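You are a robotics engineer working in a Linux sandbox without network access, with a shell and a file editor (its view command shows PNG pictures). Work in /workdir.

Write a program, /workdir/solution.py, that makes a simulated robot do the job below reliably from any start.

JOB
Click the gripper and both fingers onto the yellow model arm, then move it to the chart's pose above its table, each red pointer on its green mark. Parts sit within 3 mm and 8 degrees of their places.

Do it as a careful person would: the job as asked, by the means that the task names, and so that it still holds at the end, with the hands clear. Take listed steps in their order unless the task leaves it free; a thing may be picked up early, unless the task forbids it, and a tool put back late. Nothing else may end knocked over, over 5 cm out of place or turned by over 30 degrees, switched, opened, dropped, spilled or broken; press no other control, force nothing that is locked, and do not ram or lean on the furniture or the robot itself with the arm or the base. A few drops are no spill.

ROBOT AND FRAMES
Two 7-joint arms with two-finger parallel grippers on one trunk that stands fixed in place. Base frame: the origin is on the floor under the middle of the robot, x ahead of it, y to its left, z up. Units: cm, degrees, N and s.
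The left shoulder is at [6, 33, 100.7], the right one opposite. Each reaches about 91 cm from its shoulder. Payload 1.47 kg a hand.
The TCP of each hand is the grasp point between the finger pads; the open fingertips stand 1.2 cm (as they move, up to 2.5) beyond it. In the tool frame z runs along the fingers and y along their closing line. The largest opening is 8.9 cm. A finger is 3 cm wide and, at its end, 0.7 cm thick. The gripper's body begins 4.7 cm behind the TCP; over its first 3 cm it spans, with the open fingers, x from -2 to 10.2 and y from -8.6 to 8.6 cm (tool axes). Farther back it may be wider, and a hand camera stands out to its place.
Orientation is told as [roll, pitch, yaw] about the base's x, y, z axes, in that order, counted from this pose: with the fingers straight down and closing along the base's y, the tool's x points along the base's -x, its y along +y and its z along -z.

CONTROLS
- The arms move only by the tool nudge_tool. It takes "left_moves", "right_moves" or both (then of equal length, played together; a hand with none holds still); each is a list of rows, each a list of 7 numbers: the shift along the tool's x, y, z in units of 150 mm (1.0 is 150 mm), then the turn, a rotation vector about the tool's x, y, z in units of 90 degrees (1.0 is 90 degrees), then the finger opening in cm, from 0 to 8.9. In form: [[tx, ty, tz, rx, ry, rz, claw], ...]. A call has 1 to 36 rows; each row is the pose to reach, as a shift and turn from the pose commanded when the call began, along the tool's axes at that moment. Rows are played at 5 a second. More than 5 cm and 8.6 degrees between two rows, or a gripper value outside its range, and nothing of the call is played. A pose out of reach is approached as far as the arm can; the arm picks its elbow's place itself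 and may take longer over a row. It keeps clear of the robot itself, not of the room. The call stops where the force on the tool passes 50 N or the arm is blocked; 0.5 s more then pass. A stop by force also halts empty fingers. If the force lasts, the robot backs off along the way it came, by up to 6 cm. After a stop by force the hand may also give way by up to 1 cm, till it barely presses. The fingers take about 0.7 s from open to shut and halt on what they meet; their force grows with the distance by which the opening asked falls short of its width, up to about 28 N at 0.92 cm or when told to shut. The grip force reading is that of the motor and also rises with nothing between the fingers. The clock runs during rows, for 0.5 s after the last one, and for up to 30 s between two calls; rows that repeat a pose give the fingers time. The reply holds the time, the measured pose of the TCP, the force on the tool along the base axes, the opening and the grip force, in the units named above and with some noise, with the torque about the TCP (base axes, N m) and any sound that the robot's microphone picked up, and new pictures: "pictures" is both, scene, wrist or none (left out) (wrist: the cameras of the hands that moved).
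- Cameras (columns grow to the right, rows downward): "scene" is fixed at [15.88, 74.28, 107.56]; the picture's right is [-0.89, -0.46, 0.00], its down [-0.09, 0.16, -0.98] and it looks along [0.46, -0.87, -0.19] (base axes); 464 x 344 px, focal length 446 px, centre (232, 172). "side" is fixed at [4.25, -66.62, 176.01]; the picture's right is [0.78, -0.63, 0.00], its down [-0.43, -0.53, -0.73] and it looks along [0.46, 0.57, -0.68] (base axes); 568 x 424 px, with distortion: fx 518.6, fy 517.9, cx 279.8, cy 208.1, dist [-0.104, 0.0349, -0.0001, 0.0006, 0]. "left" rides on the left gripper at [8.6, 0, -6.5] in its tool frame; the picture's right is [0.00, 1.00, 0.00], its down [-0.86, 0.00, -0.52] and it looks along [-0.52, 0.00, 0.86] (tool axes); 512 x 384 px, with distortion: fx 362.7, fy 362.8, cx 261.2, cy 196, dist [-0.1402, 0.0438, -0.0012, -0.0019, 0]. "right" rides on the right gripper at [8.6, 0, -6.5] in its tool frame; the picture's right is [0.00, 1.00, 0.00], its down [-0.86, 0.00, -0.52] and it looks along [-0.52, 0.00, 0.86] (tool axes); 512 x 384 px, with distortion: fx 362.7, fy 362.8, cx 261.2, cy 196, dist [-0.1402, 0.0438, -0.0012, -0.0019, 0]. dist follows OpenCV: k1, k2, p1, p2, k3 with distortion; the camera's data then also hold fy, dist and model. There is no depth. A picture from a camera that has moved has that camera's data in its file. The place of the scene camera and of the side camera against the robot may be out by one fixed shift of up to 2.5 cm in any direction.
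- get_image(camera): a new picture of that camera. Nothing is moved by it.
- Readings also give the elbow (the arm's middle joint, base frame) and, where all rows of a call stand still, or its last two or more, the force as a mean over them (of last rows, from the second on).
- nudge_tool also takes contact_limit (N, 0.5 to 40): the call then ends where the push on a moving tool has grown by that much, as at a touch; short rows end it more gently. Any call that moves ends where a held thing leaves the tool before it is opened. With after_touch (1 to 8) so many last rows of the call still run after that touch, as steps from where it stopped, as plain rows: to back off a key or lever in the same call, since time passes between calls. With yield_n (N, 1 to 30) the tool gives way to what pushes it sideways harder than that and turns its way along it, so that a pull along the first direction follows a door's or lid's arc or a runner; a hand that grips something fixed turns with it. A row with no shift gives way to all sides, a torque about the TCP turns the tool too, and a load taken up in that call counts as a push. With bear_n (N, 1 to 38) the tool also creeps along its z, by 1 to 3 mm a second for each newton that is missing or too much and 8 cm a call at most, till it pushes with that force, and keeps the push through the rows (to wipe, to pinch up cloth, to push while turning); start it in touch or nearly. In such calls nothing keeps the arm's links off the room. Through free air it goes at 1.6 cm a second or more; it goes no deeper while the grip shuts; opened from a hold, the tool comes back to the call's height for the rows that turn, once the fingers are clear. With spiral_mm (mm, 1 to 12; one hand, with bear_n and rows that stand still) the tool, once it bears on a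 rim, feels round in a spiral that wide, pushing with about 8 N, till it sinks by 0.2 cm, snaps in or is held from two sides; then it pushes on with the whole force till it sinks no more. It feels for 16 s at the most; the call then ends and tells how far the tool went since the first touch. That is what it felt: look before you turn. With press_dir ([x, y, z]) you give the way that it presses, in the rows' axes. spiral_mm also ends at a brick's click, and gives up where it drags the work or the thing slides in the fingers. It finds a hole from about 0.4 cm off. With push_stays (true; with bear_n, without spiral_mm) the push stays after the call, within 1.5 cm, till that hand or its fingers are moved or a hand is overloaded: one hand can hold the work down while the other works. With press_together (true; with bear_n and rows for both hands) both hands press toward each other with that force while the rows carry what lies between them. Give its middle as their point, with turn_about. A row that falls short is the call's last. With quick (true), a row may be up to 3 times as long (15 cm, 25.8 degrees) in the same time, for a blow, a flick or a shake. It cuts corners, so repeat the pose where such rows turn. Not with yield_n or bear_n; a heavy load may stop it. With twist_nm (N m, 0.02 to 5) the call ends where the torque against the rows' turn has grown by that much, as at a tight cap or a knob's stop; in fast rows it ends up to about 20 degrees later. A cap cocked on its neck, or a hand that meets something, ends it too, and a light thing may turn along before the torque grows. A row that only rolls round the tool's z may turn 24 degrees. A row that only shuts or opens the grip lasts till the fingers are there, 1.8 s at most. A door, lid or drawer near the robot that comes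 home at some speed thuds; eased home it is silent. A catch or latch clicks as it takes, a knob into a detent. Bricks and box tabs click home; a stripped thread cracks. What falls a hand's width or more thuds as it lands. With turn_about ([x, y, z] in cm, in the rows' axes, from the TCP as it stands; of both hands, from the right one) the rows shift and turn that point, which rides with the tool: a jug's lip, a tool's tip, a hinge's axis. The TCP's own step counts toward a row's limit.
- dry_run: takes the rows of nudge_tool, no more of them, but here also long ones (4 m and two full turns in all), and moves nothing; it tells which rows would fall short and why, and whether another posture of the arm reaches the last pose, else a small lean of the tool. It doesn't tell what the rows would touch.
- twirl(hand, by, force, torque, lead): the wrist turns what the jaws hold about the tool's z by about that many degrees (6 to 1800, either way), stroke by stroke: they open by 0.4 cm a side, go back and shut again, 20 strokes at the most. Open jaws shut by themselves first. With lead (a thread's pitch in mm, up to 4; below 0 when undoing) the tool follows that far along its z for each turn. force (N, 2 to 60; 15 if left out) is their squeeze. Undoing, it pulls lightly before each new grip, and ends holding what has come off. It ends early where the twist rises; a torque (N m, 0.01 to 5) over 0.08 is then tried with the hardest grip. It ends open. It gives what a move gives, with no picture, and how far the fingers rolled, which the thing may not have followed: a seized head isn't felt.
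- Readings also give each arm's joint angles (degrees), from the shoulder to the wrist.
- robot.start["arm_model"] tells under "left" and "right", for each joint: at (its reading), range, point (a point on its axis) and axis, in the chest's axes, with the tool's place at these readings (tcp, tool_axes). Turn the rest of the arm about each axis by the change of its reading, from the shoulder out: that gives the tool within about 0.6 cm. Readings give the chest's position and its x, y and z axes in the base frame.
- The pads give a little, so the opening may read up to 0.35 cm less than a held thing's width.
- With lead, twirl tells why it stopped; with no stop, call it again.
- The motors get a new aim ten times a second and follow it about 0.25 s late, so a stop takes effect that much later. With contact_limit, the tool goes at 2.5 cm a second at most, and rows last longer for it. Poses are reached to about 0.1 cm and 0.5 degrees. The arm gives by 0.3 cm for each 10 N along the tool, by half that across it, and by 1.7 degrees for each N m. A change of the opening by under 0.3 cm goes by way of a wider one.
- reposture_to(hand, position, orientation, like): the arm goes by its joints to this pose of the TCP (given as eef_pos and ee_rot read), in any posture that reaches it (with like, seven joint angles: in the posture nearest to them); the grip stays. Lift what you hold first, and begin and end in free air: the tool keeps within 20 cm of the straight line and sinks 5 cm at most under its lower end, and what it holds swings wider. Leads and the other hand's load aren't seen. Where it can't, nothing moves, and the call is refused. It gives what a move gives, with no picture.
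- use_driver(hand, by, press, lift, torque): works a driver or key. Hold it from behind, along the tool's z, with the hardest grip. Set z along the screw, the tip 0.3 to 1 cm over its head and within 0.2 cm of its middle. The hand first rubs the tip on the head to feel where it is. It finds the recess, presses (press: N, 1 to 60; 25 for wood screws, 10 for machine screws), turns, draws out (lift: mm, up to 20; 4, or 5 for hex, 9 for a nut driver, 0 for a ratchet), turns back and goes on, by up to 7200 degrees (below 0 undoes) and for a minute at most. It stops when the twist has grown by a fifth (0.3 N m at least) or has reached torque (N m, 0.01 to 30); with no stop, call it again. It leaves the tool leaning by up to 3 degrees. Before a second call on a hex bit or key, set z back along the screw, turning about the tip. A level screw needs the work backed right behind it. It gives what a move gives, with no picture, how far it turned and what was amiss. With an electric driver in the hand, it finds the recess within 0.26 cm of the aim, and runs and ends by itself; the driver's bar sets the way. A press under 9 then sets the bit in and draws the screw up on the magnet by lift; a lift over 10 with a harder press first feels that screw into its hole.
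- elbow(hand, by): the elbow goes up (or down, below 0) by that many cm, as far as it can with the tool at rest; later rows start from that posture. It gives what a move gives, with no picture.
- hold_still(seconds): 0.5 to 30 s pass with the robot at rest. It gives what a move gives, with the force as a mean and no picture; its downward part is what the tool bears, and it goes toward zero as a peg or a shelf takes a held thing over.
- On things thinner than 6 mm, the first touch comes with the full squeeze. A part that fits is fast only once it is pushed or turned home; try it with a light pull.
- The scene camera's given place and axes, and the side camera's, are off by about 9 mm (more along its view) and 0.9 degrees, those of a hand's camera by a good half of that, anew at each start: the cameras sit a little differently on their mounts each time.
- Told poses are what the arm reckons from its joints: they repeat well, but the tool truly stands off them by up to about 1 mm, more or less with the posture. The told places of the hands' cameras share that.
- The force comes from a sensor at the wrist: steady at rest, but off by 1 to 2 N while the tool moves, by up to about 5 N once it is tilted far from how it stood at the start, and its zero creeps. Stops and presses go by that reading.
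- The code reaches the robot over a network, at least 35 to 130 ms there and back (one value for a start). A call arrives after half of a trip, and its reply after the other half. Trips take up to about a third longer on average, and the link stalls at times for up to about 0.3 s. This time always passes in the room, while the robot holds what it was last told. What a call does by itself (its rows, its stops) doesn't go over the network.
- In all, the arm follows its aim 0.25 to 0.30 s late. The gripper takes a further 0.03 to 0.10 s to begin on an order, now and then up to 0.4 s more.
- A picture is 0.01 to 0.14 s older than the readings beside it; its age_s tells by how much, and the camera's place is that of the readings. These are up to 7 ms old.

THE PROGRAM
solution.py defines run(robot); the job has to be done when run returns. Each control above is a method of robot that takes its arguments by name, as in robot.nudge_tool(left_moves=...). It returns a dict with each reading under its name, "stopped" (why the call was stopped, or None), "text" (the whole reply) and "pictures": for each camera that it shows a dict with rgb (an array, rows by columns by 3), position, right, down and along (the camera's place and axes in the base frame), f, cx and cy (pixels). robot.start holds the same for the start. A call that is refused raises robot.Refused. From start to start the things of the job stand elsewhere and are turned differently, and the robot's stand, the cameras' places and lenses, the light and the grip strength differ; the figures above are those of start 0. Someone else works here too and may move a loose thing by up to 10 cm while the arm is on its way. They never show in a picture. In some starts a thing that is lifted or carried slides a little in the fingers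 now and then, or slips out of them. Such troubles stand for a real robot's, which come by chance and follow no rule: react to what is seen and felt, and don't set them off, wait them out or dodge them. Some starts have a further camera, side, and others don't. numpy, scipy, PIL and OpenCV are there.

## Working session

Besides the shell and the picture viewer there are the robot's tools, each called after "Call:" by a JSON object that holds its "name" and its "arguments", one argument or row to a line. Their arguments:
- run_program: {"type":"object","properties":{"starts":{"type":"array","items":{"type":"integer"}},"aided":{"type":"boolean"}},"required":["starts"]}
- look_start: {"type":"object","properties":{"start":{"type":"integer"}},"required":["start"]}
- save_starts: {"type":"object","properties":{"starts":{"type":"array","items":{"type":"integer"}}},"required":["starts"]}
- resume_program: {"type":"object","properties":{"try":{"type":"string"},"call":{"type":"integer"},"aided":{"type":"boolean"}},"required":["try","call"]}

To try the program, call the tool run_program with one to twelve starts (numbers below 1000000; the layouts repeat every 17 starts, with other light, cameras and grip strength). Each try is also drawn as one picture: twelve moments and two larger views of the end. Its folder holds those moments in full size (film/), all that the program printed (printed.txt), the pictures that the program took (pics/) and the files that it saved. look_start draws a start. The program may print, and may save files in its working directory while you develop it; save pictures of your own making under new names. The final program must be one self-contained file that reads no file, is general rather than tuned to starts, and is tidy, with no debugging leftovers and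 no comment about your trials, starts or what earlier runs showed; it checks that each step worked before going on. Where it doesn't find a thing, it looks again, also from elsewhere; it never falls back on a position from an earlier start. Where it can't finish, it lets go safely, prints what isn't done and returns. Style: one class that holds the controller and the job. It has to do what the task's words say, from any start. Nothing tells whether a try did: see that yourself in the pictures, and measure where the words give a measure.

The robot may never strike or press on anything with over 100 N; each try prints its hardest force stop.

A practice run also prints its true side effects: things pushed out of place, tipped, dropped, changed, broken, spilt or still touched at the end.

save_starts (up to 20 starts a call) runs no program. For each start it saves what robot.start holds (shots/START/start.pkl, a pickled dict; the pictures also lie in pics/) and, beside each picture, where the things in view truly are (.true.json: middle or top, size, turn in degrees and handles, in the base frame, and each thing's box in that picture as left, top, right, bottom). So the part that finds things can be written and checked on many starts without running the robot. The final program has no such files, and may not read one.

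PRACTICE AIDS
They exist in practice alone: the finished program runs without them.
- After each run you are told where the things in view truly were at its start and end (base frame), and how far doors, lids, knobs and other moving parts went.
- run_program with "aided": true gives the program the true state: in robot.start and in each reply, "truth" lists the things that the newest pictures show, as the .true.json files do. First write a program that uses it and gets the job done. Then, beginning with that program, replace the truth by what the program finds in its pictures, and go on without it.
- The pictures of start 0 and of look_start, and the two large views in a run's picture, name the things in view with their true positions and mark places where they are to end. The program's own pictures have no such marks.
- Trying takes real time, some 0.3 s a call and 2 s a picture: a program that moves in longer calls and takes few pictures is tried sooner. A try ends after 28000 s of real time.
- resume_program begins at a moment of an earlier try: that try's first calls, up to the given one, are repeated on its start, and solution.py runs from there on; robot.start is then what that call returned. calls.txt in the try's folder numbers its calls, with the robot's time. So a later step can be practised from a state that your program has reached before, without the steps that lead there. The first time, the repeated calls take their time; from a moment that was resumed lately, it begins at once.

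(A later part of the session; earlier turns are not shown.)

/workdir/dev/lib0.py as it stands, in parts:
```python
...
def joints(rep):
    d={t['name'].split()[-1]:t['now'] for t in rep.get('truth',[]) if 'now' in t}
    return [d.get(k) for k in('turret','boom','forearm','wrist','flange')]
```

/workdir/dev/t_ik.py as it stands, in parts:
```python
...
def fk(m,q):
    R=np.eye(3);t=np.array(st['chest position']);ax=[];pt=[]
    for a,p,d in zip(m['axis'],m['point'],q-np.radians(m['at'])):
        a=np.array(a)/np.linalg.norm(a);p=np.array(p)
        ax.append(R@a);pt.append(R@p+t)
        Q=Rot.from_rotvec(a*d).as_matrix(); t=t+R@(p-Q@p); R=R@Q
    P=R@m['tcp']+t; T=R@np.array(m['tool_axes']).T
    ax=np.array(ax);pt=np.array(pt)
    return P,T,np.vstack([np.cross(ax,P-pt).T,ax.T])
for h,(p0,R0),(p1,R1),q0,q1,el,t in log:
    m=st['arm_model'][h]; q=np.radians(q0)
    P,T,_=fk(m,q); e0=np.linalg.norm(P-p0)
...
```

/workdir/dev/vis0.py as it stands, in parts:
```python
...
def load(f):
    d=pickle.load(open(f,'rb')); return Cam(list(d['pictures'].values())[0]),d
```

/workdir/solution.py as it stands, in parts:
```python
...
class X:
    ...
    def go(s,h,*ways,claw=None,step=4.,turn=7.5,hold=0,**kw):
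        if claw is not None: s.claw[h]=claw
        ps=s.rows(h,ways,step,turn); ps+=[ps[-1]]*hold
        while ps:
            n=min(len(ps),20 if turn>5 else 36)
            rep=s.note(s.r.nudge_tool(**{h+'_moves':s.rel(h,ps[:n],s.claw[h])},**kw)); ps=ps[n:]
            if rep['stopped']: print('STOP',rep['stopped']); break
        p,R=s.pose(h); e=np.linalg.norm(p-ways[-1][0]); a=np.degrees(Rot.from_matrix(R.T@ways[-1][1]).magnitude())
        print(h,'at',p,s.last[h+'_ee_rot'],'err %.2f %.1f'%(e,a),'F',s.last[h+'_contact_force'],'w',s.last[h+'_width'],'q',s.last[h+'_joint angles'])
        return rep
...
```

```bash
mkdir -p /workdir/dev/src && cd /workdir/dev/src && cat > a_head.py <<'E'
from types import SimpleNamespace

import cv2
import numpy as np
from scipy.optimize import least_squares
from scipy.spatial import cKDTree
from scipy.spatial.transform import Rotation

X, Y, Z = np.eye(3)
HANDS = ("left", "right")
E
cat > b_geom.py <<'E'


# ---------------------------------------------------------------------------- poses and solids

def unit(v):
    return np.asarray(v, float) / np.linalg.norm(v, axis=-1, keepdims=True)


def frame(origin=(0, 0, 0), axes=np.eye(3)):
    pose = np.eye(4)
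    pose[:3, :3], pose[:3, 3] = axes, origin
    return pose


def shift(x=0.0, y=0.0, z=0.0):
    return frame((x, y, z))


def turn(axis, degrees):
    return frame(axes=Rotation.from_rotvec(np.radians(degrees) * np.asarray(axis)).as_matrix())


def small_move(step):
    """The pose for a shift (cm) and a rotation vector (degrees)."""
    return frame(step[:3], Rotation.from_rotvec(np.radians(step[3:6])).as_matrix())


def inv(pose):
    return np.linalg.inv(pose)


def apply(pose, points):
    return np.asarray(points, float) @ np.swapaxes(pose[..., :3, :3], -1, -2) + (
        pose[:3, 3] if pose.ndim == 2 else pose[..., None, :3, 3])


def difference(a, b):
    """Shift (cm) and rotation vector (degrees) from pose a to pose b, in the axes of a."""
    step = inv(a) @ b
    return np.r_[step[:3, 3], np.degrees(Rotation.from_matrix(step[:3, :3]).as_rotvec())]


def gap(a, b):
    step = difference(a, b)
    return np.linalg.norm(step[:3]), np.linalg.norm(step[3:])


def interpolate(poses, step=2.0, angle=5.0):
    """The poses with enough others between them."""
    out = [poses[0]]
    for a, b in zip(poses, poses[1:]):
        far, turned = gap(a, b)
        count = int(max(1, np.ceil(far / step - 1e-6), np.ceil(turned / angle - 1e-6)))
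        out += [a @ small_move(difference(a, b) * k / count) for k in range(1, count + 1)]
    return out


def solid(pose, size, radius=0.0):
    """A box whose edges along z are rounded; this also gives cylinders and links."""
    return SimpleNamespace(pose=pose, half=np.asarray(size, float) / 2, radius=radius)


def cylinder(pose, radius, length):
    return solid(pose, (2 * radius, 2 * radius, length), radius)


def bar(a, b, width, depth):
    """A bar with round ends from a to b, both in the y-z plane; its depth lies along x."""
    along = unit(np.subtract(b, a))
    pose = frame(np.add(a, b) / 2, np.column_stack([along, np.cross(X, along), X]))
    return solid(pose, (np.linalg.norm(np.subtract(b, a)) + width, width, depth), width / 2)


def placed(pose, solids):
    return [solid(pose @ s.pose, 2 * s.half, s.radius) for s in solids]


def distance(points, solids):
    """Signed distance of each point to the nearest solid."""
    points = np.asarray(points, np.float32)
    nearest = np.full(points.shape[:-1], 1e3, np.float32)
    for s in solids:
        pose = s.pose.astype(np.float32)
        d = np.abs((points - pose[:3, 3]) @ pose[:3, :3]) - (s.half - s.radius * (X + Y)).astype(np.float32)
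        x, y, z = d[..., 0], d[..., 1], d[..., 2]
        flat = np.hypot(np.maximum(x, 0), np.maximum(y, 0)) + np.minimum(np.maximum(x, y), 0) - np.float32(s.radius)
        full = np.hypot(np.maximum(flat, 0), np.maximum(z, 0)) + np.minimum(np.maximum(flat, z), 0)
        np.minimum(nearest, full, out=nearest)
    return nearest


def hidden(eye, points, solids, spare=0.05):
    """Whether a solid lies on the line of sight from the eye to each point."""
    points = np.asarray(points, float)
    blocked = np.zeros(len(points), bool)
    end = 1 - spare / np.linalg.norm(points - eye, axis=1)
    for s in solids:
        start = (eye - s.pose[:3, 3]) @ s.pose[:3, :3]
        ray = (points - eye) @ s.pose[:3, :3] + 1e-12
        one, other = (-s.half - start) / ray, (s.half - start) / ray
        enter = np.maximum(np.minimum(one, other).max(1), 0)
        leave = np.minimum(np.maximum(one, other).min(1), end)
        hit = np.flatnonzero((enter < leave) & ~blocked)
        if s.radius > 0.35 and len(hit):
            share = enter[hit, None] + (leave - enter)[hit, None] * np.linspace(0.05, 0.95, 9)
            inside = distance(eye + share[..., None] * (points[hit] - eye)[:, None], [s])
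            hit = hit[inside.min(1) < -0.01]
        blocked[hit] = True
    return blocked


def outline(s, spacing):
    """Points round the solid's cross-section, with their outward normals."""
    (a, b), r = s.half[:2] - s.radius, s.radius
    points, normals = [], []
    for k, (reach, side) in enumerate([(a, b), (b, a), (a, b), (b, a)]):
        out = turn(Z, 90 * k)[:3, 0]
        along = np.cross(Z, out)
        count = int(np.ceil(2 * side / spacing - 1e-6))
        for t in (np.arange(count) + 0.5) / max(count, 1):
            points.append(out * (reach + r) + along * side * (2 * t - 1))
            normals.append(out)
        count = int(round(r * np.pi / 2 / spacing))
        for t in (np.arange(count) + 0.5) / max(count, 1) * np.pi / 2:
            normals.append(out * np.cos(t) + along * np.sin(t))
            points.append(out * reach + along * side + r * normals[-1])
    return np.array(points), np.array(normals)


def surface(solids, spacing):
    """Points spread over the solids' surfaces, corners included."""
    clouds = []
    for s in solids:
        grid = np.meshgrid(*[np.linspace(-h, h, int(np.ceil(2 * h / spacing)) + 1) for h in s.half])
        points = np.stack(grid, -1).reshape(-1, 3)
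        points = points[(np.abs(points) > s.half - 1e-6).any(1)]
        core = np.clip(points[:, :2], s.radius - s.half[:2], s.half[:2] - s.radius)
        beyond = np.linalg.norm(points[:, :2] - core, axis=1, keepdims=True)
        points[:, :2] = core + (points[:, :2] - core) * np.minimum(1, s.radius / np.maximum(beyond, 1e-9))
        clouds.append(apply(s.pose, points))
    cloud = np.concatenate(clouds)
    return cloud[distance(cloud, solids) > -0.1]
E
cat > c_shapes.py <<'E'


# ---------------------------------------------------------------------------- the robot's hand

def fingertip(opening):
    """How far the fingertips stand beyond the TCP."""
    return np.sqrt(5.5 ** 2 - (opening / 2 - 0.9) ** 2) - 3.0


def pad_solids(opening):
    return [solid(shift(0, side * (opening / 2 + 0.34), fingertip(opening) - 2), (3.0, 0.68, 4.0)) for side in (-1, 1)]


def hand_solids(opening):
    """The gripper with its camera, in the tool frame."""
    half, tip = opening / 2, fingertip(opening)
    swing = np.arcsin((half - 0.9) / 5.5) + 0.5
    solids = pad_solids(opening) + [
        solid(shift(z=-6.85), (6.0, 10.2, 4.3), 1.2),
        solid(shift(z=-12), (7.5, 10.0, 6.0), 2.5),
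        cylinder(shift(z=-19), 4.0, 8.0),
        solid(shift(-4.3, 0, -10), (2.8, 3.2, 3.8)),
        solid(shift(9.2, 0, -8.2) @ turn(Y, -31), (2.7, 2.7, 2.7)),
        solid(shift(5.9, 0, -10.8) @ turn(Y, -33), (5.6, 1.2, 1.2))]
    for side in (-1, 1):
        joint = (0, side * (half + 1.1), tip - 4.3)
        knuckle = (0, side * (3.5 + 4.7 * np.sin(swing)), -9.1 + 4.7 * np.cos(swing))
        solids += [solid(shift(0, side * (half + 0.95), tip - 2.7), (1.7, 0.7, 3.4)),
                   bar(joint, (0, side * 2.0, -7.6), 1.5, 2.9),
                   bar(joint, (0, side * (half + 2.6), tip - 6.1), 1.7, 1.5),
                   bar((0, side * (half + 2.6), tip - 6.1), knuckle, 1.3, 1.4),
                   bar(knuckle, (0, side * 3.5, -9.1), 1.3, 1.4)]
    return solids


# ---------------------------------------------------------------------------- the teaching kit
# The kit's frame lies on the board's top, on the turret's axis; the arm's joint axes run along its x at turret 0.

PITCH = 1.27
HOLES = (14, 21)
FIRST_HOLE = np.array([-13.255, -19.7, 0.0])
BOARD = solid(shift(-5, -7, -0.5), (19, 28, 1))
PARKED = np.array([30.0, -60.0, 120.0, -60.0, 0.0])
CHART_POSE = np.array([-30.0, 30.0, 60.0, 90.0, 90.0])
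SIDEWAYS = turn(Y, 90)


def link_frames(kit, joints):
    """Frames of the turret, boom, forearm, wrist and flange."""
    turret = kit @ turn(Z, joints[0])
    boom = turret @ shift(z=8.5) @ turn(X, joints[1])
    forearm = boom @ shift(z=12) @ turn(X, joints[2])
    wrist = forearm @ shift(z=12) @ turn(X, joints[3])
    flange = wrist @ shift(-1, 0, 3.4) @ turn(Z, joints[4])
    return [turret, boom, forearm, wrist, flange]


FIXTURE = [
    cylinder(shift(z=1.5), 4.2, 3.0),
    solid(turn(Z, -30) @ shift(0, -18, 1.1), (7.5, 3.0, 2.2)),
    cylinder(turn(Z, -30) @ shift(0, -18, 4), 0.5, 4.0)]
LINKS = [
    [cylinder(shift(z=4.2), 2.8, 2.0), bar((1.1, 0, 6), (1.1, 0, 8.5), 4.0, 2.0)],
    [bar((-1.1, 0, 0), (-1.1, 0, 12), 4.0, 2.0), cylinder(shift(-2.3, 0, 0) @ SIDEWAYS, 1.6, 0.4),
     cylinder(shift(-2.3, 0, 12) @ SIDEWAYS, 1.6, 0.4)],
    [bar((1.1, 0, 0), (1.1, 0, 12), 3.6, 1.8)],
    [bar((-1, 0, 0), (-1, 0, 0.8), 3.2, 2.0), cylinder(shift(-2.2, 0, 0) @ SIDEWAYS, 1.4, 0.4)],
    [cylinder(shift(z=-0.5), 1.6, 1.0), solid(shift(z=0.35), (1.0, 1.6, 0.7))]]


def kit_solids(kit, joints):
    solids = placed(kit, FIXTURE)
    for pose, link in zip(link_frames(kit, joints), LINKS):
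        solids += placed(pose, link)
    return solids
E
cat > d_cam.py <<'E'


# ---------------------------------------------------------------------------- pictures

def make_view(picture, hand=None, tool=None, opening=None):
    left, _, right = np.linalg.svd(np.column_stack([picture["right"], picture["down"], picture["along"]]))
    told = frame(picture["position"], left @ right)
    rgb = np.asarray(picture["rgb"], np.float32)
    return SimpleNamespace(
        rgb=rgb, log=np.log(rgb + 8), told=told, pose=told, hand=hand, tool=tool, opening=opening,
        focal=np.array([picture["f"], picture.get("fy", picture["f"])]),
        centre=np.array([picture["cx"], picture["cy"]]), dist=np.array(picture.get("dist", np.zeros(5)), float))


def project(view, points, pose=None):
    """Pixels of the points; those behind or far beside the camera land outside the picture."""
    pose = view.pose if pose is None else pose
    local = (np.asarray(points, float) - pose[:3, 3]) @ pose[:3, :3]
    depth = np.maximum(local[..., 2], 1e-3)
    x, y = np.clip(local[..., 0] / depth, -1.5, 1.5), np.clip(local[..., 1] / depth, -1.5, 1.5)
    k1, k2, p1, p2, k3 = view.dist
    r = x * x + y * y
    gain = 1 + r * (k1 + r * (k2 + r * k3))
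    bent = [x * gain + 2 * p1 * x * y + p2 * (r + 2 * x * x), y * gain + p1 * (r + 2 * y * y) + 2 * p2 * x * y]
    return np.stack(bent, -1) * view.focal + view.centre


def in_picture(view, pixels, border=2):
    height, width = view.rgb.shape[:2]
    return ((pixels >= border) & (pixels <= np.array([width, height]) - 1 - border)).all(-1)


def sample(image, pixels, mode=cv2.INTER_LINEAR):
    """The image's values at a 2-D array of pixel positions."""
    pixels = pixels.astype(np.float32)
    return cv2.remap(image, pixels[..., 0], pixels[..., 1], mode, borderMode=cv2.BORDER_REPLICATE)


def silhouette(view, solids, grow):
    """Mask of the pixels that the solids cover."""
    mask = np.zeros(view.rgb.shape[:2], np.uint8)
    for s in solids:
        points = surface([s], 1.5)
        points = points[apply(inv(view.pose), points)[:, 2] > 1]
        if len(points) > 2:
            cv2.fillConvexPoly(mask, cv2.convexHull(project(view, points).round().astype(np.int32)), 1)
    return cv2.dilate(mask, np.ones((2 * grow + 1,) * 2, np.uint8))


def own_fingers(view):
    solids = hand_solids(view.opening)
    return placed(view.tool, solids[:2] + solids[8:])


def plan_grid(low, high, cell, height):
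    """Points of a level grid; its rows run along x and its columns along y."""
    x, y = np.meshgrid(np.arange(low[0], high[0], cell), np.arange(low[1], high[1], cell), indexing="ij")
    return np.stack([x, y, np.full_like(x, height)], -1)


def from_above(view, grid, covered):
    """The log picture laid onto the grid, and where that is valid."""
    pixels = project(view, grid)
    valid = in_picture(view, pixels) & (sample(covered, pixels, cv2.INTER_NEAREST) == 0)
    return sample(view.log, pixels, cv2.INTER_CUBIC), valid


def blur(image, sigma):
    return cv2.GaussianBlur(image, (0, 0), sigma)


def warmth(log):
    return log[..., 0] - log[..., 2]


# ---------------------------------------------------------------------------- the pegboard

def dark_dots(view, height, low, high, covered):
    """Small round dark spots on the level plane at that height."""
    cell = 0.08
    grid = plan_grid(low, high, cell, height)
    image, valid = from_above(view, grid, covered)
    grey = image.mean(2)
    smooth = blur(grey, 1.7)
    xx, yy, xy = (cv2.Sobel(smooth, cv2.CV_32F, *order) for order in ((2, 0), (0, 2), (1, 1)))
    weaker = (xx + yy) / 2 - np.hypot((xx - yy) / 2, xy)
    depth = blur(grey, 4.0) - smooth
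    found = (depth == cv2.dilate(depth, np.ones((9, 9), np.uint8))) & (depth > 0.015) & (weaker > 0.25 * (xx + yy))
    found &= cv2.erode(valid.astype(np.uint8), np.ones((9, 9), np.uint8), borderValue=0) > 0
    rows, columns = np.nonzero(found)
    spots = grid[rows, columns]
    for axis, (dr, dc) in enumerate(((1, 0), (0, 1))):
        before, at, after = (depth[rows + k * dr, columns + k * dc] for k in (-1, 0, 1))
        spots[:, axis] += cell * (before - after) / (2 * (before - 2 * at + after) - 1e-9)
    return spots


def hole_lattice(spots):
    """The spots that lie on one square lattice of the board's pitch, and their indices in it."""
    if len(spots) < 30:
        return None
    flat = spots[:, :2]
    pairs = cKDTree(flat).query_pairs(1.14 * PITCH, output_type="ndarray")
    steps = (flat[pairs[:, 1]] - flat[pairs[:, 0]]) @ [1, 1j]
    pairs, steps = pairs[abs(steps) > 0.86 * PITCH], steps[abs(steps) > 0.86 * PITCH]
    if len(steps) < 30:
        return None
    fourth = (steps / abs(steps)) ** 4
    heading = max(np.exp(1j * np.linspace(0, 2 * np.pi, 36)), key=lambda h: (abs(fourth - h) < 0.4).sum())
    square = abs(fourth - heading) < 0.5
    step = np.median(abs(steps[square])) * np.exp(1j * np.angle(fourth[square].sum()) / 4)
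    links = np.bincount(pairs[square].ravel(), minlength=len(flat))
    support = [links[near].sum() for near in cKDTree(flat).query_ball_point(flat, 2.5 * PITCH)]
    seed = flat[np.argmax(support * (links >= 3))]
    index = ((flat - seed) @ [1, 1j]) / step
    index = np.c_[index.real, index.imag]
    for radius in (2.5, 4, 6, 9, 13, 26, 26):
        keep = (abs(index - index.round()).max(1) < 0.13) & (np.linalg.norm(index, axis=1) < radius) & (links >= 1)
        if keep.sum() < 8:
            return None
        terms = np.c_[flat - seed, np.ones(len(flat))]
        if radius > 6:
            terms = np.c_[terms, terms[:, :2] ** 2, terms[:, 0] * terms[:, 1]]
        index = terms @ np.linalg.lstsq(terms[keep], index[keep].round(), rcond=None)[0]
    keep = (abs(index - index.round()).max(1) < 0.1) & (links >= 2)
    return (spots[keep], index[keep].round().astype(int)) if keep.sum() >= 30 else None


def hole_points(index):
    return FIRST_HOLE + PITCH * np.c_[index, np.zeros(len(index))]


def fit_level_pose(local, seen):
    """The level pose that carries the local points onto the seen ones."""
    a, b = ((p[:, :2] - p[:, :2].mean(0)) @ [1, 1j] for p in (local, seen))
    pose = turn(Z, np.degrees(np.angle(np.vdot(a, b))))
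    pose[:3, 3] = (seen - apply(pose, local)).mean(0)
    return pose
E
cd /workdir/dev && cat > load.py <<'E'
import glob,os,pickle,sys
_d=os.path.dirname(os.path.abspath(__file__))
_src=''.join(open(f).read() for f in sorted(glob.glob(_d+'/src/[a-y]_*.py')))
open('/workdir/tmp/_all.py','w').write(_src)
exec(compile(_src,'/workdir/tmp/_all.py','exec'))
from PIL import Image
R0=np.diag([-1.,1.,-1.])
def toolpose(d,h): return frame(d[h+'_eef_pos'],Rotation.from_euler('xyz',d[h+'_ee_rot'],degrees=True).as_matrix()@R0)
def oldview(f):
    d=pickle.load(open(f,'rb')); h=list(d['pictures'])[0]
    return make_view(d['pictures'][h],h,toolpose(d['last'],h),d['last'][h+'_width'])
def startview(s,h):
    d=pickle.load(open(f'/workdir/shots/{s}/start.pkl','rb'))
    return make_view(d['pictures'][h],h,toolpose(d,h),d[h+'_width'])
def big(view,k=3,gain=1): return cv2.resize(np.clip(view.rgb*gain,0,255).astype(np.uint8),None,fx=k,fy=k,interpolation=cv2.INTER_CUBIC)
def dots(im,px,k=3,col=(255,0,0),r=1):
    for p in px: cv2.circle(im,tuple(int(v) for v in np.round((p+0.5)*k-0.5)),r,col,-1) if r else im.__setitem__((int(np.clip(round((p[1]+.5)*k-.5),0,im.shape[0]-1)),int(np.clip(round((p[0]+.5)*k-.5),0,im.shape[1]-1))),col)
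def wire(im,view,solids,k=3,col=(255,0,0),occ=None,r=0):
    for s in solids:
        p,n=outline(s,0.1); P=[apply(s.pose,p+Z*s.half[2]*e) for e in(-1,1)]
        P=np.concatenate(P); P=P[~hidden(view.pose[:3,3],P,occ or solids,0.15)]
        px=project(view,P); dots(im,px[in_picture(view,px)],k,col,r)
def save(ims,cols=2,f='/workdir/tmp/a.png'):
    H=max(i.shape[0] for i in ims);W=max(i.shape[1] for i in ims)
    S=np.zeros((H*((len(ims)+cols-1)//cols),W*cols,3),np.uint8)
    for k,i in enumerate(ims): S[k//cols*H:k//cols*H+i.shape[0],k%cols*W:k%cols*W+i.shape[1]]=i
    Image.fromarray(S).save(f)
E
cat > t1.py <<'E'
from load import *
import time
for s in range(17):
  for h in HANDS:
    v=startview(s,h); t=time.time()
    sp=dark_dots(v,75,(25,-45),(80,40),silhouette(v,own_fingers(v),6)); L=hole_lattice(sp)
    if L is None: print(s,h,len(sp),None); continue
    p,i=L; T=fit_level_pose(hole_points(i),p); A=np.linalg.lstsq(np.c_[i,np.ones(len(i))],p[:,:2],rcond=None)[0]
    print(s,h,len(sp),len(p),np.ptp(i,axis=0)+1,np.linalg.norm(A[:2],axis=1).round(3),np.abs(apply(T,hole_points(i))-p).std().round(3),round(time.time()-t,2), inv(v.tool)[:3]@v.told[:,3] if s<3 else '')
E
python3 t1.py; grep -E 'repost|elbow' -B1 ../runs/008_start8/calls.txt
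```

```text
0 left 382 191 [14 21] [1.257 1.254] 0.048 0.21 [ 8.62879929  0.05       -6.42506987]
0 right 688 215 [14 21] [1.257 1.258] 0.037 0.11 [ 8.71 -0.09 -6.44]
1 left 110 None
1 right 1125 173 [14 28] [1.277 1.28 ] 0.026 0.1 [ 8.64012647 -0.06492024 -6.47      ]
2 left 492 176 [29 23] [1.263 1.264] 0.023 0.14 [ 8.66995189  0.03513197 -6.41      ]
2 right 543 208 [28 21] [1.252 1.255] 0.052 0.1 [ 8.64 -0.11 -6.42]
3 left 588 219 [14 21] [1.262 1.257] 0.04 0.12 
3 right 756 144 [14 13] [1.264 1.258] 0.024 0.13 
4 left 676 132 [24 18] [1.294 1.296] 0.067 0.12 
4 right 752 145 [12 26] [1.278 1.279] 0.024 0.12 
5 left 563 166 [19 20] [1.307 1.312] 0.114 0.11 
5 right 518 218 [14 21] [1.303 1.301] 0.094 0.11 
6 left 500 213 [14 21] [1.246 1.247] 0.071 0.11 
6 right 631 211 [14 21] [1.265 1.265] 0.015 0.12 
7 left 428 212 [14 21] [1.289 1.284] 0.049 0.12 
7 right 194 75 [14  8] [1.28  1.279] 0.018 0.11 
8 left 558 188 [14 21] [1.296 1.3  ] 0.092 0.13 
8 right 618 208 [14 21] [1.279 1.273] 0.028 0.13 
9 left 564 176 [27 21] [1.267 1.271] 0.016 0.12 
9 right 254 98 [16 23] [1.298 1.298] 0.062 0.12 
10 left 62 None
10 right 27 None
11 left 448 215 [14 21] [1.262 1.265] 0.024 0.15 
11 right 771 210 [16 21] [1.265 1.276] 0.02 0.12 
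12 left 143 86 [13 14] [1.286 1.287] 0.035 0.12 
12 right 569 217 [14 21] [1.271 1.273] 0.012 0.12 
13 left 589 196 [20 21] [1.278 1.281] 0.031 0.12 
13 right 346 136 [23 24] [1.279 1.28 ] 0.031 0.12 
14 left 843 210 [14 21] [1.265 1.267] 0.02 0.12 
14 right 772 205 [14 21] [1.246 1.257] 0.049 0.13 
15 left 295 184 [14 20] [1.303 1.293] 0.079 0.1 
15 right 444 219 [25 22] [1.265 1.264] 0.023 0.12 
16 left 326 209 [14 21] [1.265 1.268] 0.014 0.14 
16 right 350 163 [14 16] [1.314 1.313] 0.102 0.14 
21 67.3 s nudge_tool
22 70.1 s reposture_to
--
24 72.5 s nudge_tool
25 74.4 s reposture_to
--
27 76.8 s nudge_tool
28 82.0 s reposture_to
--
30 84.4 s nudge_tool
31 85.5 s elbow
```

```bash
cd /workdir/dev/src && cat >> d_cam.py <<'E'


def match_board(view, spots, index, covered):
    """Tries every way to lay the board over the lattice; gives the best one's pose and its score."""
    rim, outward = outline(BOARD, 1.0)
    rim = apply(BOARD.pose, rim + 0.5 * Z)
    probes = np.r_[rim - 0.45 * outward, rim + 1.5 * outward - Z]
    wanted = np.r_[-np.ones(len(rim)), np.ones(len(rim))]
    grey = np.median(warmth(sample(view.log, project(view, spots)[None])))
    best = (None, -1.0)
    for _ in range(4):
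        index = index[:, ::-1] * [-1, 1]
        index = index - index.min(0)
        table = np.zeros(index.max(0) + 2 * np.array(HOLES), np.float32)
        table[tuple((index + HOLES).T)] = 1
        free = distance(hole_points(np.indices(HOLES).reshape(2, -1).T) + 0.2 * Z, FIXTURE).reshape(HOLES) > 0
        votes = cv2.matchTemplate(table, np.where(free, 1, -3).astype(np.float32), cv2.TM_CCORR)
        for place in np.argsort(-votes, axis=None)[:6]:
            local = index + HOLES - np.unravel_index(place, votes.shape)
            on = ((local >= 0) & (local < HOLES)).all(1)
            kit = fit_level_pose(hole_points(local[on]), spots[on])
            points = apply(kit, probes)
            pixels = project(view, points)
            seen = in_picture(view, pixels) & (sample(covered, pixels[None], cv2.INTER_NEAREST)[0] == 0)
            seen &= ~hidden(view.pose[:3, 3], points, kit_solids(kit, PARKED))
            woody = np.clip((warmth(sample(view.log, pixels[None]))[0] - grey) / 0.15 - 1, -1, 1)
            score = votes.flat[place] / free.sum() * (woody * wanted)[seen].sum() / len(probes)
            if score > best[1]:
                best = (kit, score)
    return best


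def board_holes(view, kit, joints):
    """The board's holes that the view shows, as points of the kit and as pixels."""
    covered = silhouette(view, own_fingers(view) + kit_solids(kit, joints), 3)
    corners = apply(kit @ BOARD.pose, outline(BOARD, 2.0)[0])
    lattice = hole_lattice(dark_dots(view, kit[2, 3], corners.min(0) - 1.5, corners.max(0) + 1.5, covered))
    if lattice is None:
        return None
    spots, index = lattice
    local = (apply(inv(kit), spots) - FIRST_HOLE)[:, :2] / PITCH
    index = min(((index @ np.linalg.matrix_power([[0, 1], [-1, 0]], k)) for k in range(4)),
                key=lambda turned: np.var(local - turned, axis=0).sum())
    start = np.median(local - index, axis=0)
    options = [index + start.round().astype(int) + (i, j) for i in (-1, 0, 1) for j in (-1, 0, 1)]
    index = max(options, key=lambda option: ((option >= 0) & (option < HOLES)).all(1).sum()
                - 4 * np.abs(np.median(local - option, axis=0)).max())
    on = ((index >= 0) & (index < HOLES)).all(1)
    return hole_points(index[on]), project(view, spots[on])


def calibrate(sightings, kit):
    """The kit's pose and each hand camera's offset from its told place, from views of the board's holes."""
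    def unpack(v):
        mounts = {hand: small_move(v[4 + 6 * k:10 + 6 * k]) for k, hand in enumerate(HANDS)}
        return kit @ small_move(np.r_[v[:3], 0, 0, v[3]]), mounts

    def errors(v):
        board, mounts = unpack(v)
        out = [v[4:16] / np.tile([0.4] * 3 + [0.5] * 3, 2)]
        for k, (view, points, pixels) in enumerate(sightings):
            wobble = v[16 + 6 * k:22 + 6 * k]
            miss = project(view, apply(board, points), view.told @ small_move(wobble) @ mounts[view.hand]) - pixels
            miss /= np.sqrt(1 + (miss ** 2).sum(1, keepdims=True) / softness ** 2) ** 0.5
            out += [miss.ravel() / 0.25, wobble / ([0.025] * 3 + [0.04] * 3)]
        return np.concatenate(out)

    values = np.zeros(16 + 6 * len(sightings))
    for softness in (20.0, 0.4):
        values = least_squares(errors, values, method="lm", xtol=1e-4, ftol=1e-5).x
    return unpack(values)
E
cat > e_kin.py <<'E'


# ---------------------------------------------------------------------------- the robot's arms

FINGERS_DOWN = frame(axes=np.diag([-1.0, 1.0, -1.0]))


def make_chain(start, hand):
    model = start["arm_model"][hand]
    chest = frame(start["chest position"], np.transpose(start["chest axes"]))
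    left, _, right = np.linalg.svd(np.transpose(model["tool_axes"]))
    axes = unit(model["axis"] @ chest[:3, :3].T)
    low, high = np.transpose(model["range"])
    return SimpleNamespace(axes=axes, skews=np.cross(np.eye(3), axes[:, None]), points=apply(chest, model["point"]),
                           at=np.array(model["at"]), low=low, high=high, tool=chest @ frame(model["tcp"], left @ right))


def forward(chain, postures):
    """Tool poses, joint places and joint axes for a list of postures."""
    angles = np.radians(postures - chain.at)
    pose = np.tile(np.eye(4), (len(postures), 1, 1))
    points, axes = [], []
    for angle, axis, skew, point in zip(angles.T, chain.axes, chain.skews, chain.points):
        points.append(pose[:, :3, :3] @ point + pose[:, :3, 3])
        axes.append(pose[:, :3, :3] @ axis)
        spin = np.eye(3) + np.sin(angle)[:, None, None] * skew + (1 - np.cos(angle))[:, None, None] * (skew @ skew)
        pose[:, :3, :3] = pose[:, :3, :3] @ spin
        pose[:, :3, 3] = points[-1] - pose[:, :3, :3] @ point
    return pose @ chain.tool, np.stack(points, 1), np.stack(axes, 1)


def joint_step(chain, postures, goals, damping):
    """The least joint motion toward the goal poses, as the arm itself picks it; also the miss and the Jacobian."""
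    tools, points, axes = forward(chain, postures)
    spin = goals[..., :3, :3] @ np.swapaxes(tools[:, :3, :3], 1, 2)
    sine = (spin[:, [2, 0, 1], [1, 2, 0]] - spin[:, [1, 2, 0], [2, 0, 1]]) / 2
    size = np.linalg.norm(sine, axis=1, keepdims=True) + 1e-9
    angle = np.arctan2(size, (np.trace(spin, axis1=1, axis2=2)[:, None] - 1) / 2)
    miss = np.c_[(goals[..., :3, 3] - tools[:, :3, 3]) / 30, sine / size * angle]
    jacobian = np.concatenate([np.cross(axes, tools[:, None, :3, 3] - points) / 30, axes], 2)
    gram = np.swapaxes(jacobian, 1, 2) @ jacobian
    step = np.degrees(jacobian @ np.linalg.solve(gram + damping * np.eye(6), miss[..., None]))[..., 0]
    step *= np.minimum(1, 25 / (np.abs(step).max(1, keepdims=True) + 1e-9))
    return step, np.linalg.norm(miss, axis=1), gram


def strain(chain, postures, gram):
    """How awkward each postures is; infinite near a joint's end or where the arm is stretched or folded."""
    room = np.minimum(postures - chain.low, chain.high - postures)
    room[:, 3] = np.minimum(postures[:, 3] - 24, 180 - postures[:, 3])
    agility = np.sqrt(np.abs(np.linalg.eigvalsh(gram)[:, 0]))
    cost = (np.maximum(0, 40 - room) ** 2).sum(1) / 500 + np.maximum(0, 0.25 - agility) * 12
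    cost += (postures[:, 2] / 90) ** 2 * 0.6
    return np.where((room.min(1) > 15) & (agility > 0.07) & (np.abs(postures[:, 2]) < 125), cost, np.inf)


def solve_postures(chain, goals, now):
    """Several postures for each goal pose, with their strain."""
    toward = goals[:, :3, 3] - 25 * goals[:, :3, 2] - chain.points[0]
    heading = np.degrees(np.arctan2(toward[:, 1], toward[:, 0])) * chain.axes[0, 2]
    seeds = np.array([[swing, -abs(swing) / 3, -swing * 0.8, 110, roll, bend, 0]
                      for swing in (-40, 0, 40, 80) for roll, bend in ((0, 70), (-120, 60), (120, 60), (0, -40))], float)
    seeds = seeds + heading[:, None, None] * np.eye(7)[0]
    postures = np.concatenate([seeds, np.tile(now, (len(goals), 1, 1))], 1)
    count = postures.shape[1]
    postures, goals = postures.reshape(-1, 7), np.repeat(goals, count, 0)
    for k in range(26):
        step, miss, gram = joint_step(chain, postures, goals, 0.02 if k < 14 else 1e-4)
        postures = postures + step
        postures[:, ::2] = (postures[:, ::2] + 180) % 360 - 180
        postures[:, 1::2] = np.clip(postures[:, 1::2], chain.low[1::2] + [16, 40, 16], chain.high[1::2] - 16)
    cost = np.where(miss < 1e-3, strain(chain, postures, gram), np.inf)
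    return postures.reshape(-1, count, 7), cost.reshape(-1, count)


def follow(chain, postures, path):
    """The postures that the arm goes through along the path from each of these, and the worst strain."""
    trail, worst = [], np.zeros(len(postures))
    for goal in path:
        for _ in range(3):
            step, miss, gram = joint_step(chain, postures, goal, 1e-4)
            postures = postures + step
        worst = np.maximum(worst, np.where(miss < 2e-3, strain(chain, postures, gram), np.inf))
        trail.append(postures)
    return np.stack(trail, 1), worst


ARM_RADII = np.array([7.0, 7.0, 7.0, 7.5, 6.5, 6.0, 6.0, 6.0, 7.0, 5.5, 5.0])
HAND_BALLS = np.array([[0, 0, -12, 6.5], [0, 0, -5.5, 8.5], [0, 0, 0, 5.5], [8.5, 0, -8.5, 3.5]])


def arm_balls(chain, postures):
    """Centres of balls round the arm's links, from the shoulder to the hand, and their radii."""
    tools, points, axes = forward(chain, postures)
    shoulder, upper, elbow, wrist, last = (points[:, k] for k in (0, 2, 3, 4, 6))
    back = axes[:, 4] * np.sign(((elbow - wrist) * axes[:, 4]).sum(1, keepdims=True))
    arm = [shoulder + (upper - shoulder) * share for share in (0, 0.35, 0.7)] + [elbow]
    arm += [wrist + back * far for far in (28, 21, 14, 7, 0)] + [last - 9.7 * tools[:, :3, 2], last - 4 * tools[:, :3, 2]]
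    return np.concatenate([np.stack(arm, 1), apply(tools, HAND_BALLS[:, :3])], 1), np.r_[ARM_RADII, HAND_BALLS[:, 3]]


def straight(corners, step=3.0):
    """Postures along straight lines in joint space."""
    lines = [np.linspace(a, b, int(np.abs((b - a) * [1, 1, 1, 0.8, 0.6, 0.6, 0.3]).max() / step) + 2)
             for a, b in zip(corners, corners[1:])]
    return np.concatenate(lines)
E
cat > z_job.py <<'E'


class ModelArmJob:
    """Drives the robot and does the job: look, mount the three parts, pose the model arm, check."""

    def __init__(self, robot):
        self.robot = robot
        self.reply = robot.start
        self.chains = {hand: make_chain(robot.start, hand) for hand in HANDS}
        self.aim = {hand: self.tool(hand) for hand in HANDS}
        self.claw = {hand: min(8.9, robot.start[hand + "_width"]) for hand in HANDS}
        self.load = {hand: None for hand in HANDS}
        self.mounts = {hand: np.eye(4) for hand in HANDS}
        self.lens = {hand: inv(self.tool(hand)) @ make_view(robot.start["pictures"][hand]).told for hand in HANDS}
        self.random = np.random.default_rng(0)
        self.clouds = {}
        self.views = []
        self.table = TABLE
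        self.bare = np.zeros(MAP.shape[:2], bool)
        self.heights = room_heights(self.bare, 25.0)
        self.kit = None
        self.joints = PARKED.copy()
        self.loose = []
        self.mounted = []

    # ------------------------------------------------------------------------ readings and plain moves

    def tool(self, hand):
        spin = Rotation.from_euler("xyz", self.reply[hand + "_ee_rot"], degrees=True).as_matrix()
        return frame(self.reply[hand + "_eef_pos"], spin) @ FINGERS_DOWN

    def posture(self, hand):
        return np.array(self.reply[hand + "_joint angles"], float)

    def width(self, hand):
        return self.reply[hand + "_width"]

    def force(self, hand):
        return np.array(self.reply[hand + "_contact_force"], float)

    def heard(self, sound):
        return any(line.startswith("heard") and sound in line for line in self.reply["text"].splitlines())

    def note(self, hand, reply, aim):
        """Takes in a move's reply; tells whether the move went through."""
        self.reply = reply
        through = not reply["stopped"] and "out of reach" not in reply["text"]
        self.aim[hand] = aim if through else self.tool(hand)
        return through

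    def move(self, hand, poses, step=2.0, angle=5.0, rest=0, **options):
        """Moves the tool through the poses on straight lines."""
        rows = interpolate([self.aim[hand], *poses], step, angle)[1:]
        rows += rows[-1:] * rest
        while rows:
            batch, rows = rows[:36], rows[36:]
            moves = [[*(difference(self.aim[hand], pose) / ([15] * 3 + [90] * 3)).tolist(), float(self.claw[hand])]
                     for pose in batch]
            if not self.note(hand, self.robot.nudge_tool(**{hand + "_moves": moves}, **options), batch[-1]):
                return False
        return True

    def set_claw(self, hand, opening):
        if abs(opening - self.claw[hand]) > 0.01:
            self.claw[hand] = opening
            self.move(hand, [self.aim[hand]], rest=2)

    # ------------------------------------------------------------------------ keeping clear of things

    def obstacles(self, joints=None, without=None):
        joints = self.joints if joints is None else joints
        if self.kit is None:
            return []
        solids = kit_solids(self.kit, joints) + placed(self.kit, [BOARD])
        return solids

    def cloud(self, opening, load):
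        """Points on the hand and on what it holds, each with the distance that it is to keep."""
        key = round(opening, 1)
        if key not in self.clouds:
            solids = hand_solids(key)
            tips = surface(solids[:2] + [solids[8], solids[13]], 0.5)
            rest = surface(solids[2:8] + solids[9:13] + solids[14:], 1.2)
            self.clouds[key] = np.r_[tips, rest], np.r_[np.zeros(len(tips)), np.full(len(rest), 0.45)]
        points, radii = self.clouds[key]
        if load:
            extra = surface(load, 0.7)
            return np.r_[points, extra], np.r_[radii, np.zeros(len(extra))]
        return points, radii

    def room_for(self, points, radii, solids):
        """The least clearance in each row of points, counted up to 3 cm."""
        cells = ((points[..., :2] - MAP[0, 0, :2]) / MAP_CELL).round().astype(int)
        cells = np.clip(cells, 0, np.array(MAP.shape[:2]) - 1)
        room = points[..., 2] - self.table - self.heights[cells[..., 0], cells[..., 1]] - radii
        radii = np.broadcast_to(radii, room.shape)
        if solids:
            centres = np.array([s.pose[:3, 3] for s in solids])
            spans = np.array([np.abs(s.pose[:3, :3]) @ s.half for s in solids])
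            near = ((points + radii[..., None] > (centres - spans).min(0) - 3)
                    & (points - radii[..., None] < (centres + spans).max(0) + 3)).all(-1)
            room[near] = np.minimum(room[near], distance(points[near], solids) - radii[near])
        return np.minimum(room.min(-1), 3.0)

    def hand_room(self, tools, opening, solids, load=None):
        points, radii = self.cloud(opening, load)
        return self.room_for(apply(np.asarray(tools), points), radii, solids)

    def arm_room(self, hand, postures, solids):
        """Clearance of the arm's links from the room, from the other arm and from the robot's own columns."""
        other = HANDS[1 - HANDS.index(hand)]
        balls, radii = arm_balls(self.chains[hand], postures)
        others = arm_balls(self.chains[other], self.posture(other)[None])[0][0]
        columns = [self.chains[side].points[0] - drop * Z for side in HANDS for drop in (8, 16, 24)]
        fixed, fixed_radii = np.r_[others, columns], np.r_[radii, np.full(6, 7.0)]
        apart = np.linalg.norm(balls[:, 3:, None] - fixed, axis=-1) - radii[3:, None] - fixed_radii - 1.5
        own = np.linalg.norm(balls[:, 8:, None] - balls[:, None, :3], axis=-1) - radii[8:, None] - radii[:3]
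        room = self.room_for(balls[:, 3:11], radii[3:11], solids)
        return np.minimum(room, np.minimum(apart.min((1, 2)), own.min((1, 2))))

    def choose(self, options, solids, enough=3):
        """Picks the cheapest option (hand, path, cost) whose path the arm can follow, and gives it its posture."""
        options = sorted(options, key=lambda option: option.cost)
        found = []
        for first in range(0, len(options), 16):
            batch = options[first:first + 16]
            if len(found) >= enough and batch[0].cost + 0.5 > sorted(option.total for option in found)[0]:
                break
            for hand in HANDS:
                mine, chain = [option for option in batch if option.hand == hand], self.chains[hand]
                if not mine:
                    continue
                solved = solve_postures(chain, np.array([option.path[0] for option in mine]), self.posture(hand))
                for option, postures, costs in zip(mine, *solved):
                    postures = postures[np.isfinite(costs)]
                    if not len(postures):
                        continue
                    trails, costs = follow(chain, postures, interpolate(option.path, 4.0, 10.0))
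                    room = self.arm_room(hand, trails.reshape(-1, 7), solids).reshape(len(postures), -1).min(1)
                    costs = np.where(room > 0.5, costs + np.abs(postures - self.posture(hand)).max(1) / 200, np.inf)
                    if np.isfinite(costs.min()):
                        option.posture, option.total = postures[costs.argmin()], option.cost + costs.min()
                        found.append(option)
        return sorted(found, key=lambda option: option.total)

    def route(self, hand, goal):
        """Corner postures of a clear way through joint space, or None."""
        chain, start, solids = self.chains[hand], self.posture(hand), self.obstacles()
        load = self.load[hand] and placed(self.load[hand].grip, self.load[hand].solids)
        opening = self.width(hand)

        def room(postures):
            return np.minimum(self.hand_room(forward(chain, postures)[0], opening, solids, load),
                              self.arm_room(hand, postures, solids))

        ends = np.array([start, goal])
        end_tools, end_room = forward(chain, ends)[0], room(ends)

        def clear(corners):
            for step in (12.0, 1.5):
                postures = straight(corners, step)
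                places = forward(chain, postures)[0][:, :3, 3]
                from_ends = np.linalg.norm(places[:, None] - end_tools[:, :3, 3], axis=-1)
                if (room(postures) < np.minimum(1.8, (end_room - 0.1 + 0.12 * from_ends).min(1))).any():
                    return False
                if load and places[:, 0].min() < min(end_tools[:, 0, 3].min(), self.kit[0, 3] - 18) - 2:
                    return False
            return True

        def eased(spread):
            """Both end postures with the tool raised and drawn back."""
            moved = end_tools.copy()
            moved[:, :3, 3] += self.random.uniform(0, spread, (2, 1)) * (Z - 0.7 * end_tools[:, :3, 2])
            moved[:, :3, 3] += self.random.normal(0, spread / 4, (2, 3)) - spread / 5 * X
            postures = ends
            for _ in range(6):
                postures = np.clip(postures + joint_step(chain, postures, moved, 0.01)[0], chain.low + 12, chain.high - 12)
            return postures

        if clear(ends):
            return ends
        for spread in (6, 10, 14, 18, 24, 30):
            tries = []
            for _ in range(12):
                a, b = eased(spread)
                middle = (a + b) / 2 + self.random.normal(0, spread, 7) + [0, -spread, 0, 0, 0, 0, 0]
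                middle = np.clip(middle, chain.low + 12, chain.high - 12)
                tries += [[start, a, goal], [start, b, goal], [start, a, b, goal], [start, a, middle, b, goal]]
            for corners in sorted(tries, key=lambda corners: len(straight(corners))):
                if clear(corners):
                    return np.array(corners)
        return None

    def travel(self, hand, corners, goal):
        """Takes the arm by its joints through the corner postures to the goal pose."""
        postures = np.concatenate([np.linspace(a, b, int(np.abs(b - a).max() / 70) + 2)[1:]
                                   for a, b in zip(corners, corners[1:])])
        poses = [*forward(self.chains[hand], postures)[0][:-1], goal]
        for posture, pose in zip(postures, poses):
            angles = Rotation.from_matrix((pose @ FINGERS_DOWN)[:3, :3]).as_euler("xyz", degrees=True)
            try:
                reply = self.robot.reposture_to(hand=hand, position=pose[:3, 3].tolist(), orientation=angles.tolist(),
                                                like=posture.tolist())
            except self.robot.Refused as e:
                print("REFUSED", e)
                return False
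            if not self.note(hand, reply, pose):
                return False
        return True

    def reach(self, options, solids=None):
        """Takes a hand to the start of the best option that it can get to, and gives that option."""
        for option in self.choose(options, self.obstacles() if solids is None else solids)[:6]:
            corners = self.route(option.hand, option.posture)
            if corners is not None and self.travel(option.hand, corners, option.path[0]):
                return option
        return None

    def park(self, hand):
        side = 1 if hand == "left" else -1
        if self.tool(hand)[0, 3] > 27 or side * self.tool(hand)[1, 3] < 44 or self.tool(hand)[2, 3] < 108:
            poses = [shift(24, side * 52, 114) @ turn(Z, side * yaw) @ FINGERS_DOWN for yaw in range(0, 360, 45)]
            self.reach([SimpleNamespace(hand=hand, path=[pose], cost=0.0) for pose in poses])

    # ------------------------------------------------------------------------ looking

    def picture(self, hand):
        view = make_view(self.robot.get_image(camera=hand)["pictures"][hand], hand, self.tool(hand), self.width(hand))
        view.pose = view.told @ self.mounts[hand]
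        return view

    def viewpoint(self, hand, eye, target, roll):
        """The tool pose that puts the camera at the eye, with the target a little above the picture's middle."""
        along = unit(np.subtract(target, eye))
        down = unit(np.cross(along, Y))
        camera = frame(eye, np.column_stack([np.cross(down, along), down, along])) @ turn(Z, -roll) @ turn(X, -5)
        return camera @ inv(self.lens[hand] @ self.mounts[hand])

    def look_from(self, hand, eye, target, liked_roll=0):
        """A picture of the target from that place, or from the nearest one that the arm can get to."""
        options = [SimpleNamespace(hand=hand, path=[self.viewpoint(hand, np.add(eye, move), target, liked_roll + roll)],
                                   cost=abs(roll) / 30 + np.linalg.norm(move) / 3)
                   for roll in range(-180, 180, 20) for move in (0 * X, -5 * X, 4 * Z, 4 * Z - 8 * X)]
        room = self.hand_room([option.path[0] for option in options], self.width(hand), self.obstacles())
        if not self.reach([option for option, free in zip(options, room) if free > 1.5]):
            return None
        self.move(hand, [self.aim[hand]])
        self.views.append(self.picture(hand))
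        return self.views[-1]

    def find_kit(self):
        for hand in HANDS:
            self.move(hand, [shift(z=max(0.0, 112 - self.tool(hand)[2, 3])) @ self.aim[hand]], step=3.0)
        views = [make_view(self.robot.start["pictures"][hand], hand, self.aim[hand], self.width(hand)) for hand in HANDS]
        for view, hand in zip(views, HANDS):
            view.tool = view.told @ inv(self.lens[hand])
        places = [("left", 30, 14), ("right", 30, -12), ("right", 22, -35), ("left", 22, 38), ("left", 42, 10)]
        while True:
            for view in views:
                covered = silhouette(view, own_fingers(view), 6)
                lattice = hole_lattice(dark_dots(view, TABLE + 1, (20, -60), (90, 60), covered))
                kit, score = match_board(view, *lattice, covered) if lattice else (None, 0)
                print("kit", score, None if kit is None else kit[:3, 3])
                if score > 0.35:
                    self.kit = kit
                    self.views.append(view)
                    return
            if not places:
                raise RuntimeError("the model arm's board was not found")
            hand, x, y = places.pop(0)
            self.park(HANDS[1 - HANDS.index(hand)])
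            views = [view for view in [self.look_from(hand, (x - 4, y, 120), (x + 20, y * 0.7, TABLE))] if view]

    def survey(self):
        """Views the board and the table round it with both hands, and calibrates their cameras on the board."""
        sightings = []
        for hand, stations in SURVEY.items():
            self.park(HANDS[1 - HANDS.index(hand)])
            for eye, target, roll in stations:
                self.map_room()
                view = self.look_from(hand, apply(self.kit, eye), apply(self.kit, target), roll)
                holes = view and board_holes(view, self.kit, self.joints)
                if holes:
                    sightings.append((view, *holes))
        if any(sum(view.hand == hand for view, _, _ in sightings) < 2 for hand in HANDS):
            raise RuntimeError("the board was not seen well enough")
        self.kit, self.mounts = calibrate(sightings, self.kit)
        self.table = self.kit[2, 3] - 1
        for view in self.views:
            view.pose = view.told @ self.mounts[view.hand]
        self.map_room()

    def map_room(self):
        for view in self.views:
            if not hasattr(view, "mapped"):
                view.mapped = True
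                self.bare |= bare_table(view, self.kit, self.joints)
        self.heights = room_heights(self.bare | (distance(MAP, placed(self.kit, [BOARD])) < 3), self.kit[0, 3] - 18)
E
cat > f_room.py <<'E'


# ---------------------------------------------------------------------------- the room round the kit

TABLE = 74.0
TALLEST = 27.5
MAP_CELL = 1.0
MAP = plan_grid((0, -100), (115, 100), MAP_CELL, TABLE)
# Per hand: where its camera stands, what it looks at (both in the kit's frame) and how it is rolled.
SURVEY = {
    "right": [((-27, -14, 36), (-8, -10, 0), -10), ((-22, -30, 36), (-9, -25, 0), -50),
              ((-9, -32, 30), (-5, -10, 0), 0), ((-13, -10, 34), (-8, -10, 0), -130), ((-26, 2, 26), (-7, -9, 0), -70)],
    "left": [((-28, 2, 34), (-10, -2, 0), 10), ((-14, 24, 31), (-5, 2, 0), -10), ((-8, 17, 35), (-1, 8, 0), 150),
             ((-15, -3, 34), (-11, -4, 0), 130), ((-24, -14, 26), (-6, -5, 0), 70)]}


def disc(radius):
    return cv2.getStructuringElement(cv2.MORPH_ELLIPSE, (2 * radius + 1,) * 2)


def bare_table(view, kit, joints):
    """The cells of the map where the view shows plain wood."""
    covered = silhouette(view, own_fingers(view) + kit_solids(kit, joints), 3)
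    image, valid = from_above(view, MAP, covered)
    board = valid & (distance(MAP, placed(kit, [BOARD])) < 0.01)
    if board.sum() < 30:
        return np.zeros(MAP.shape[:2], bool)
    tint = warmth(image) - np.median(warmth(image)[board])
    wood = valid & (tint > 0.25) & (tint < 1.0) & (image.mean(2) > np.median(image.mean(2)[board]) - 0.7)
    return cv2.morphologyEx(wood.astype(np.uint8), cv2.MORPH_OPEN, disc(2)) > 0


def room_heights(bare, front):
    """How high things may stand on each cell: whatever is not known as bare rises steeply from its edge."""
    bare = (bare | (MAP[..., 0] < front)).astype(np.uint8)
    bare = cv2.morphologyEx(bare, cv2.MORPH_CLOSE, disc(4))
    return np.minimum(TALLEST, 3.0 * MAP_CELL * cv2.distanceTransform(1 - bare, cv2.DIST_L2, 3))
E
cd /workdir/dev && cat > build.py <<'E'
import glob,sys
src=''.join(open(f).read() for f in sorted(glob.glob('/workdir/dev/src/*.py')))
if len(sys.argv)>1:
    src+='\n\n'+open('/workdir/dev/devbase.py').read()+'\n\n'+open(sys.argv[1]).read()
else:
    src+='\n\ndef run(robot):\n    ModelArmJob(robot).run()\n'
open('/workdir/solution.py','w').write(src)
compile(src,'solution.py','exec'); print(len(src.split('\n')),'lines')
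E
cat > devbase.py <<'E'
import pickle, time
np.set_printoptions(precision=2,suppress=True,linewidth=200)
class Spy:
    def __init__(s,r): s.r=r; s.start=r.start; s.Refused=r.Refused; s.truth=r.start.get('truth'); s.n=0; s.wait=0
    def __getattr__(s,name):
        def f(**k):
            t=time.time(); s.n+=1
            try: rep=getattr(s.r,name)(**k)
            finally: s.wait+=time.time()-t
            if rep.get('truth'): s.truth=rep['truth']
            ex=[l[:170] for l in rep['text'].split('\n') if not l.startswith(('left_','right_','chest','t:','taken','left joints allow','right joints allow','stops so far')) and l]
            if ex: print('   [%d %s]'%(s.n,name),ex)
            return rep
        return f
class Dev(ModelArmJob):
    def __init__(s,robot):
        s.all=[]; s.t0=time.time()
        super().__init__(Spy(robot))
    def picture(s,hand):
        v=super().picture(hand); v.truth=s.robot.truth; v.q=s.posture(hand); v.call=s.robot.n; v.tag=getattr(s,'tag',''); s.all.append(v); return v
    def tr(s,name):
        return [[v for k,v in t.items() if k in('centre','yaw','tilt','now')] for t in s.robot.truth or [] if t['name']==name]
    def tj(s):
        d={t['name'].split()[-1]:t['now'] for t in s.robot.truth or [] if 'now' in t}
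        return [d.get(k) for k in('turret','boom','forearm','wrist','flange')]
    def dump(s,**more):
        vs=[]
        for v in s.all:
            d={k:x for k,x in vars(v).items() if k in('rgb','told','pose','hand','tool','opening','focal','centre','dist','truth','q','call','tag','joints')}; d['rgb']=d['rgb'].astype(np.uint8); vs.append(d)
        pickle.dump(dict(views=vs,kit=s.kit,mounts=s.mounts,lens=s.lens,bare=s.bare,heights=s.heights,table=s.table,**more),open('dump.pkl','wb'))
        print('real %.0f s, of which robot %.0f s; calls %d'%(time.time()-s.t0,s.robot.wait,s.robot.n))
E
cat >> load.py <<'E'
def loaddump(d):
    D=pickle.load(open(d+'/dump.pkl','rb')); vs=[]
    for v in D['views']:
        v=SimpleNamespace(**v); v.rgb=v.rgb.astype(np.float32); v.log=np.log(v.rgb+8); v.pose=v.told@D['mounts'][v.hand]; vs.append(v)
    D['views']=vs; return SimpleNamespace(**D)
np.set_printoptions(precision=2,suppress=True,linewidth=200)
E
cat > e6.py <<'E'
def run(robot):
    j=Dev(robot)
    try:
        j.find_kit(); j.survey()
        print('kit',j.kit[:3,3],difference(np.eye(4),j.kit)[5],[difference(np.eye(4),m) for m in j.mounts.values()])
    finally: j.dump()
E
python3 build.py e6.py
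```

```text
919 lines
```

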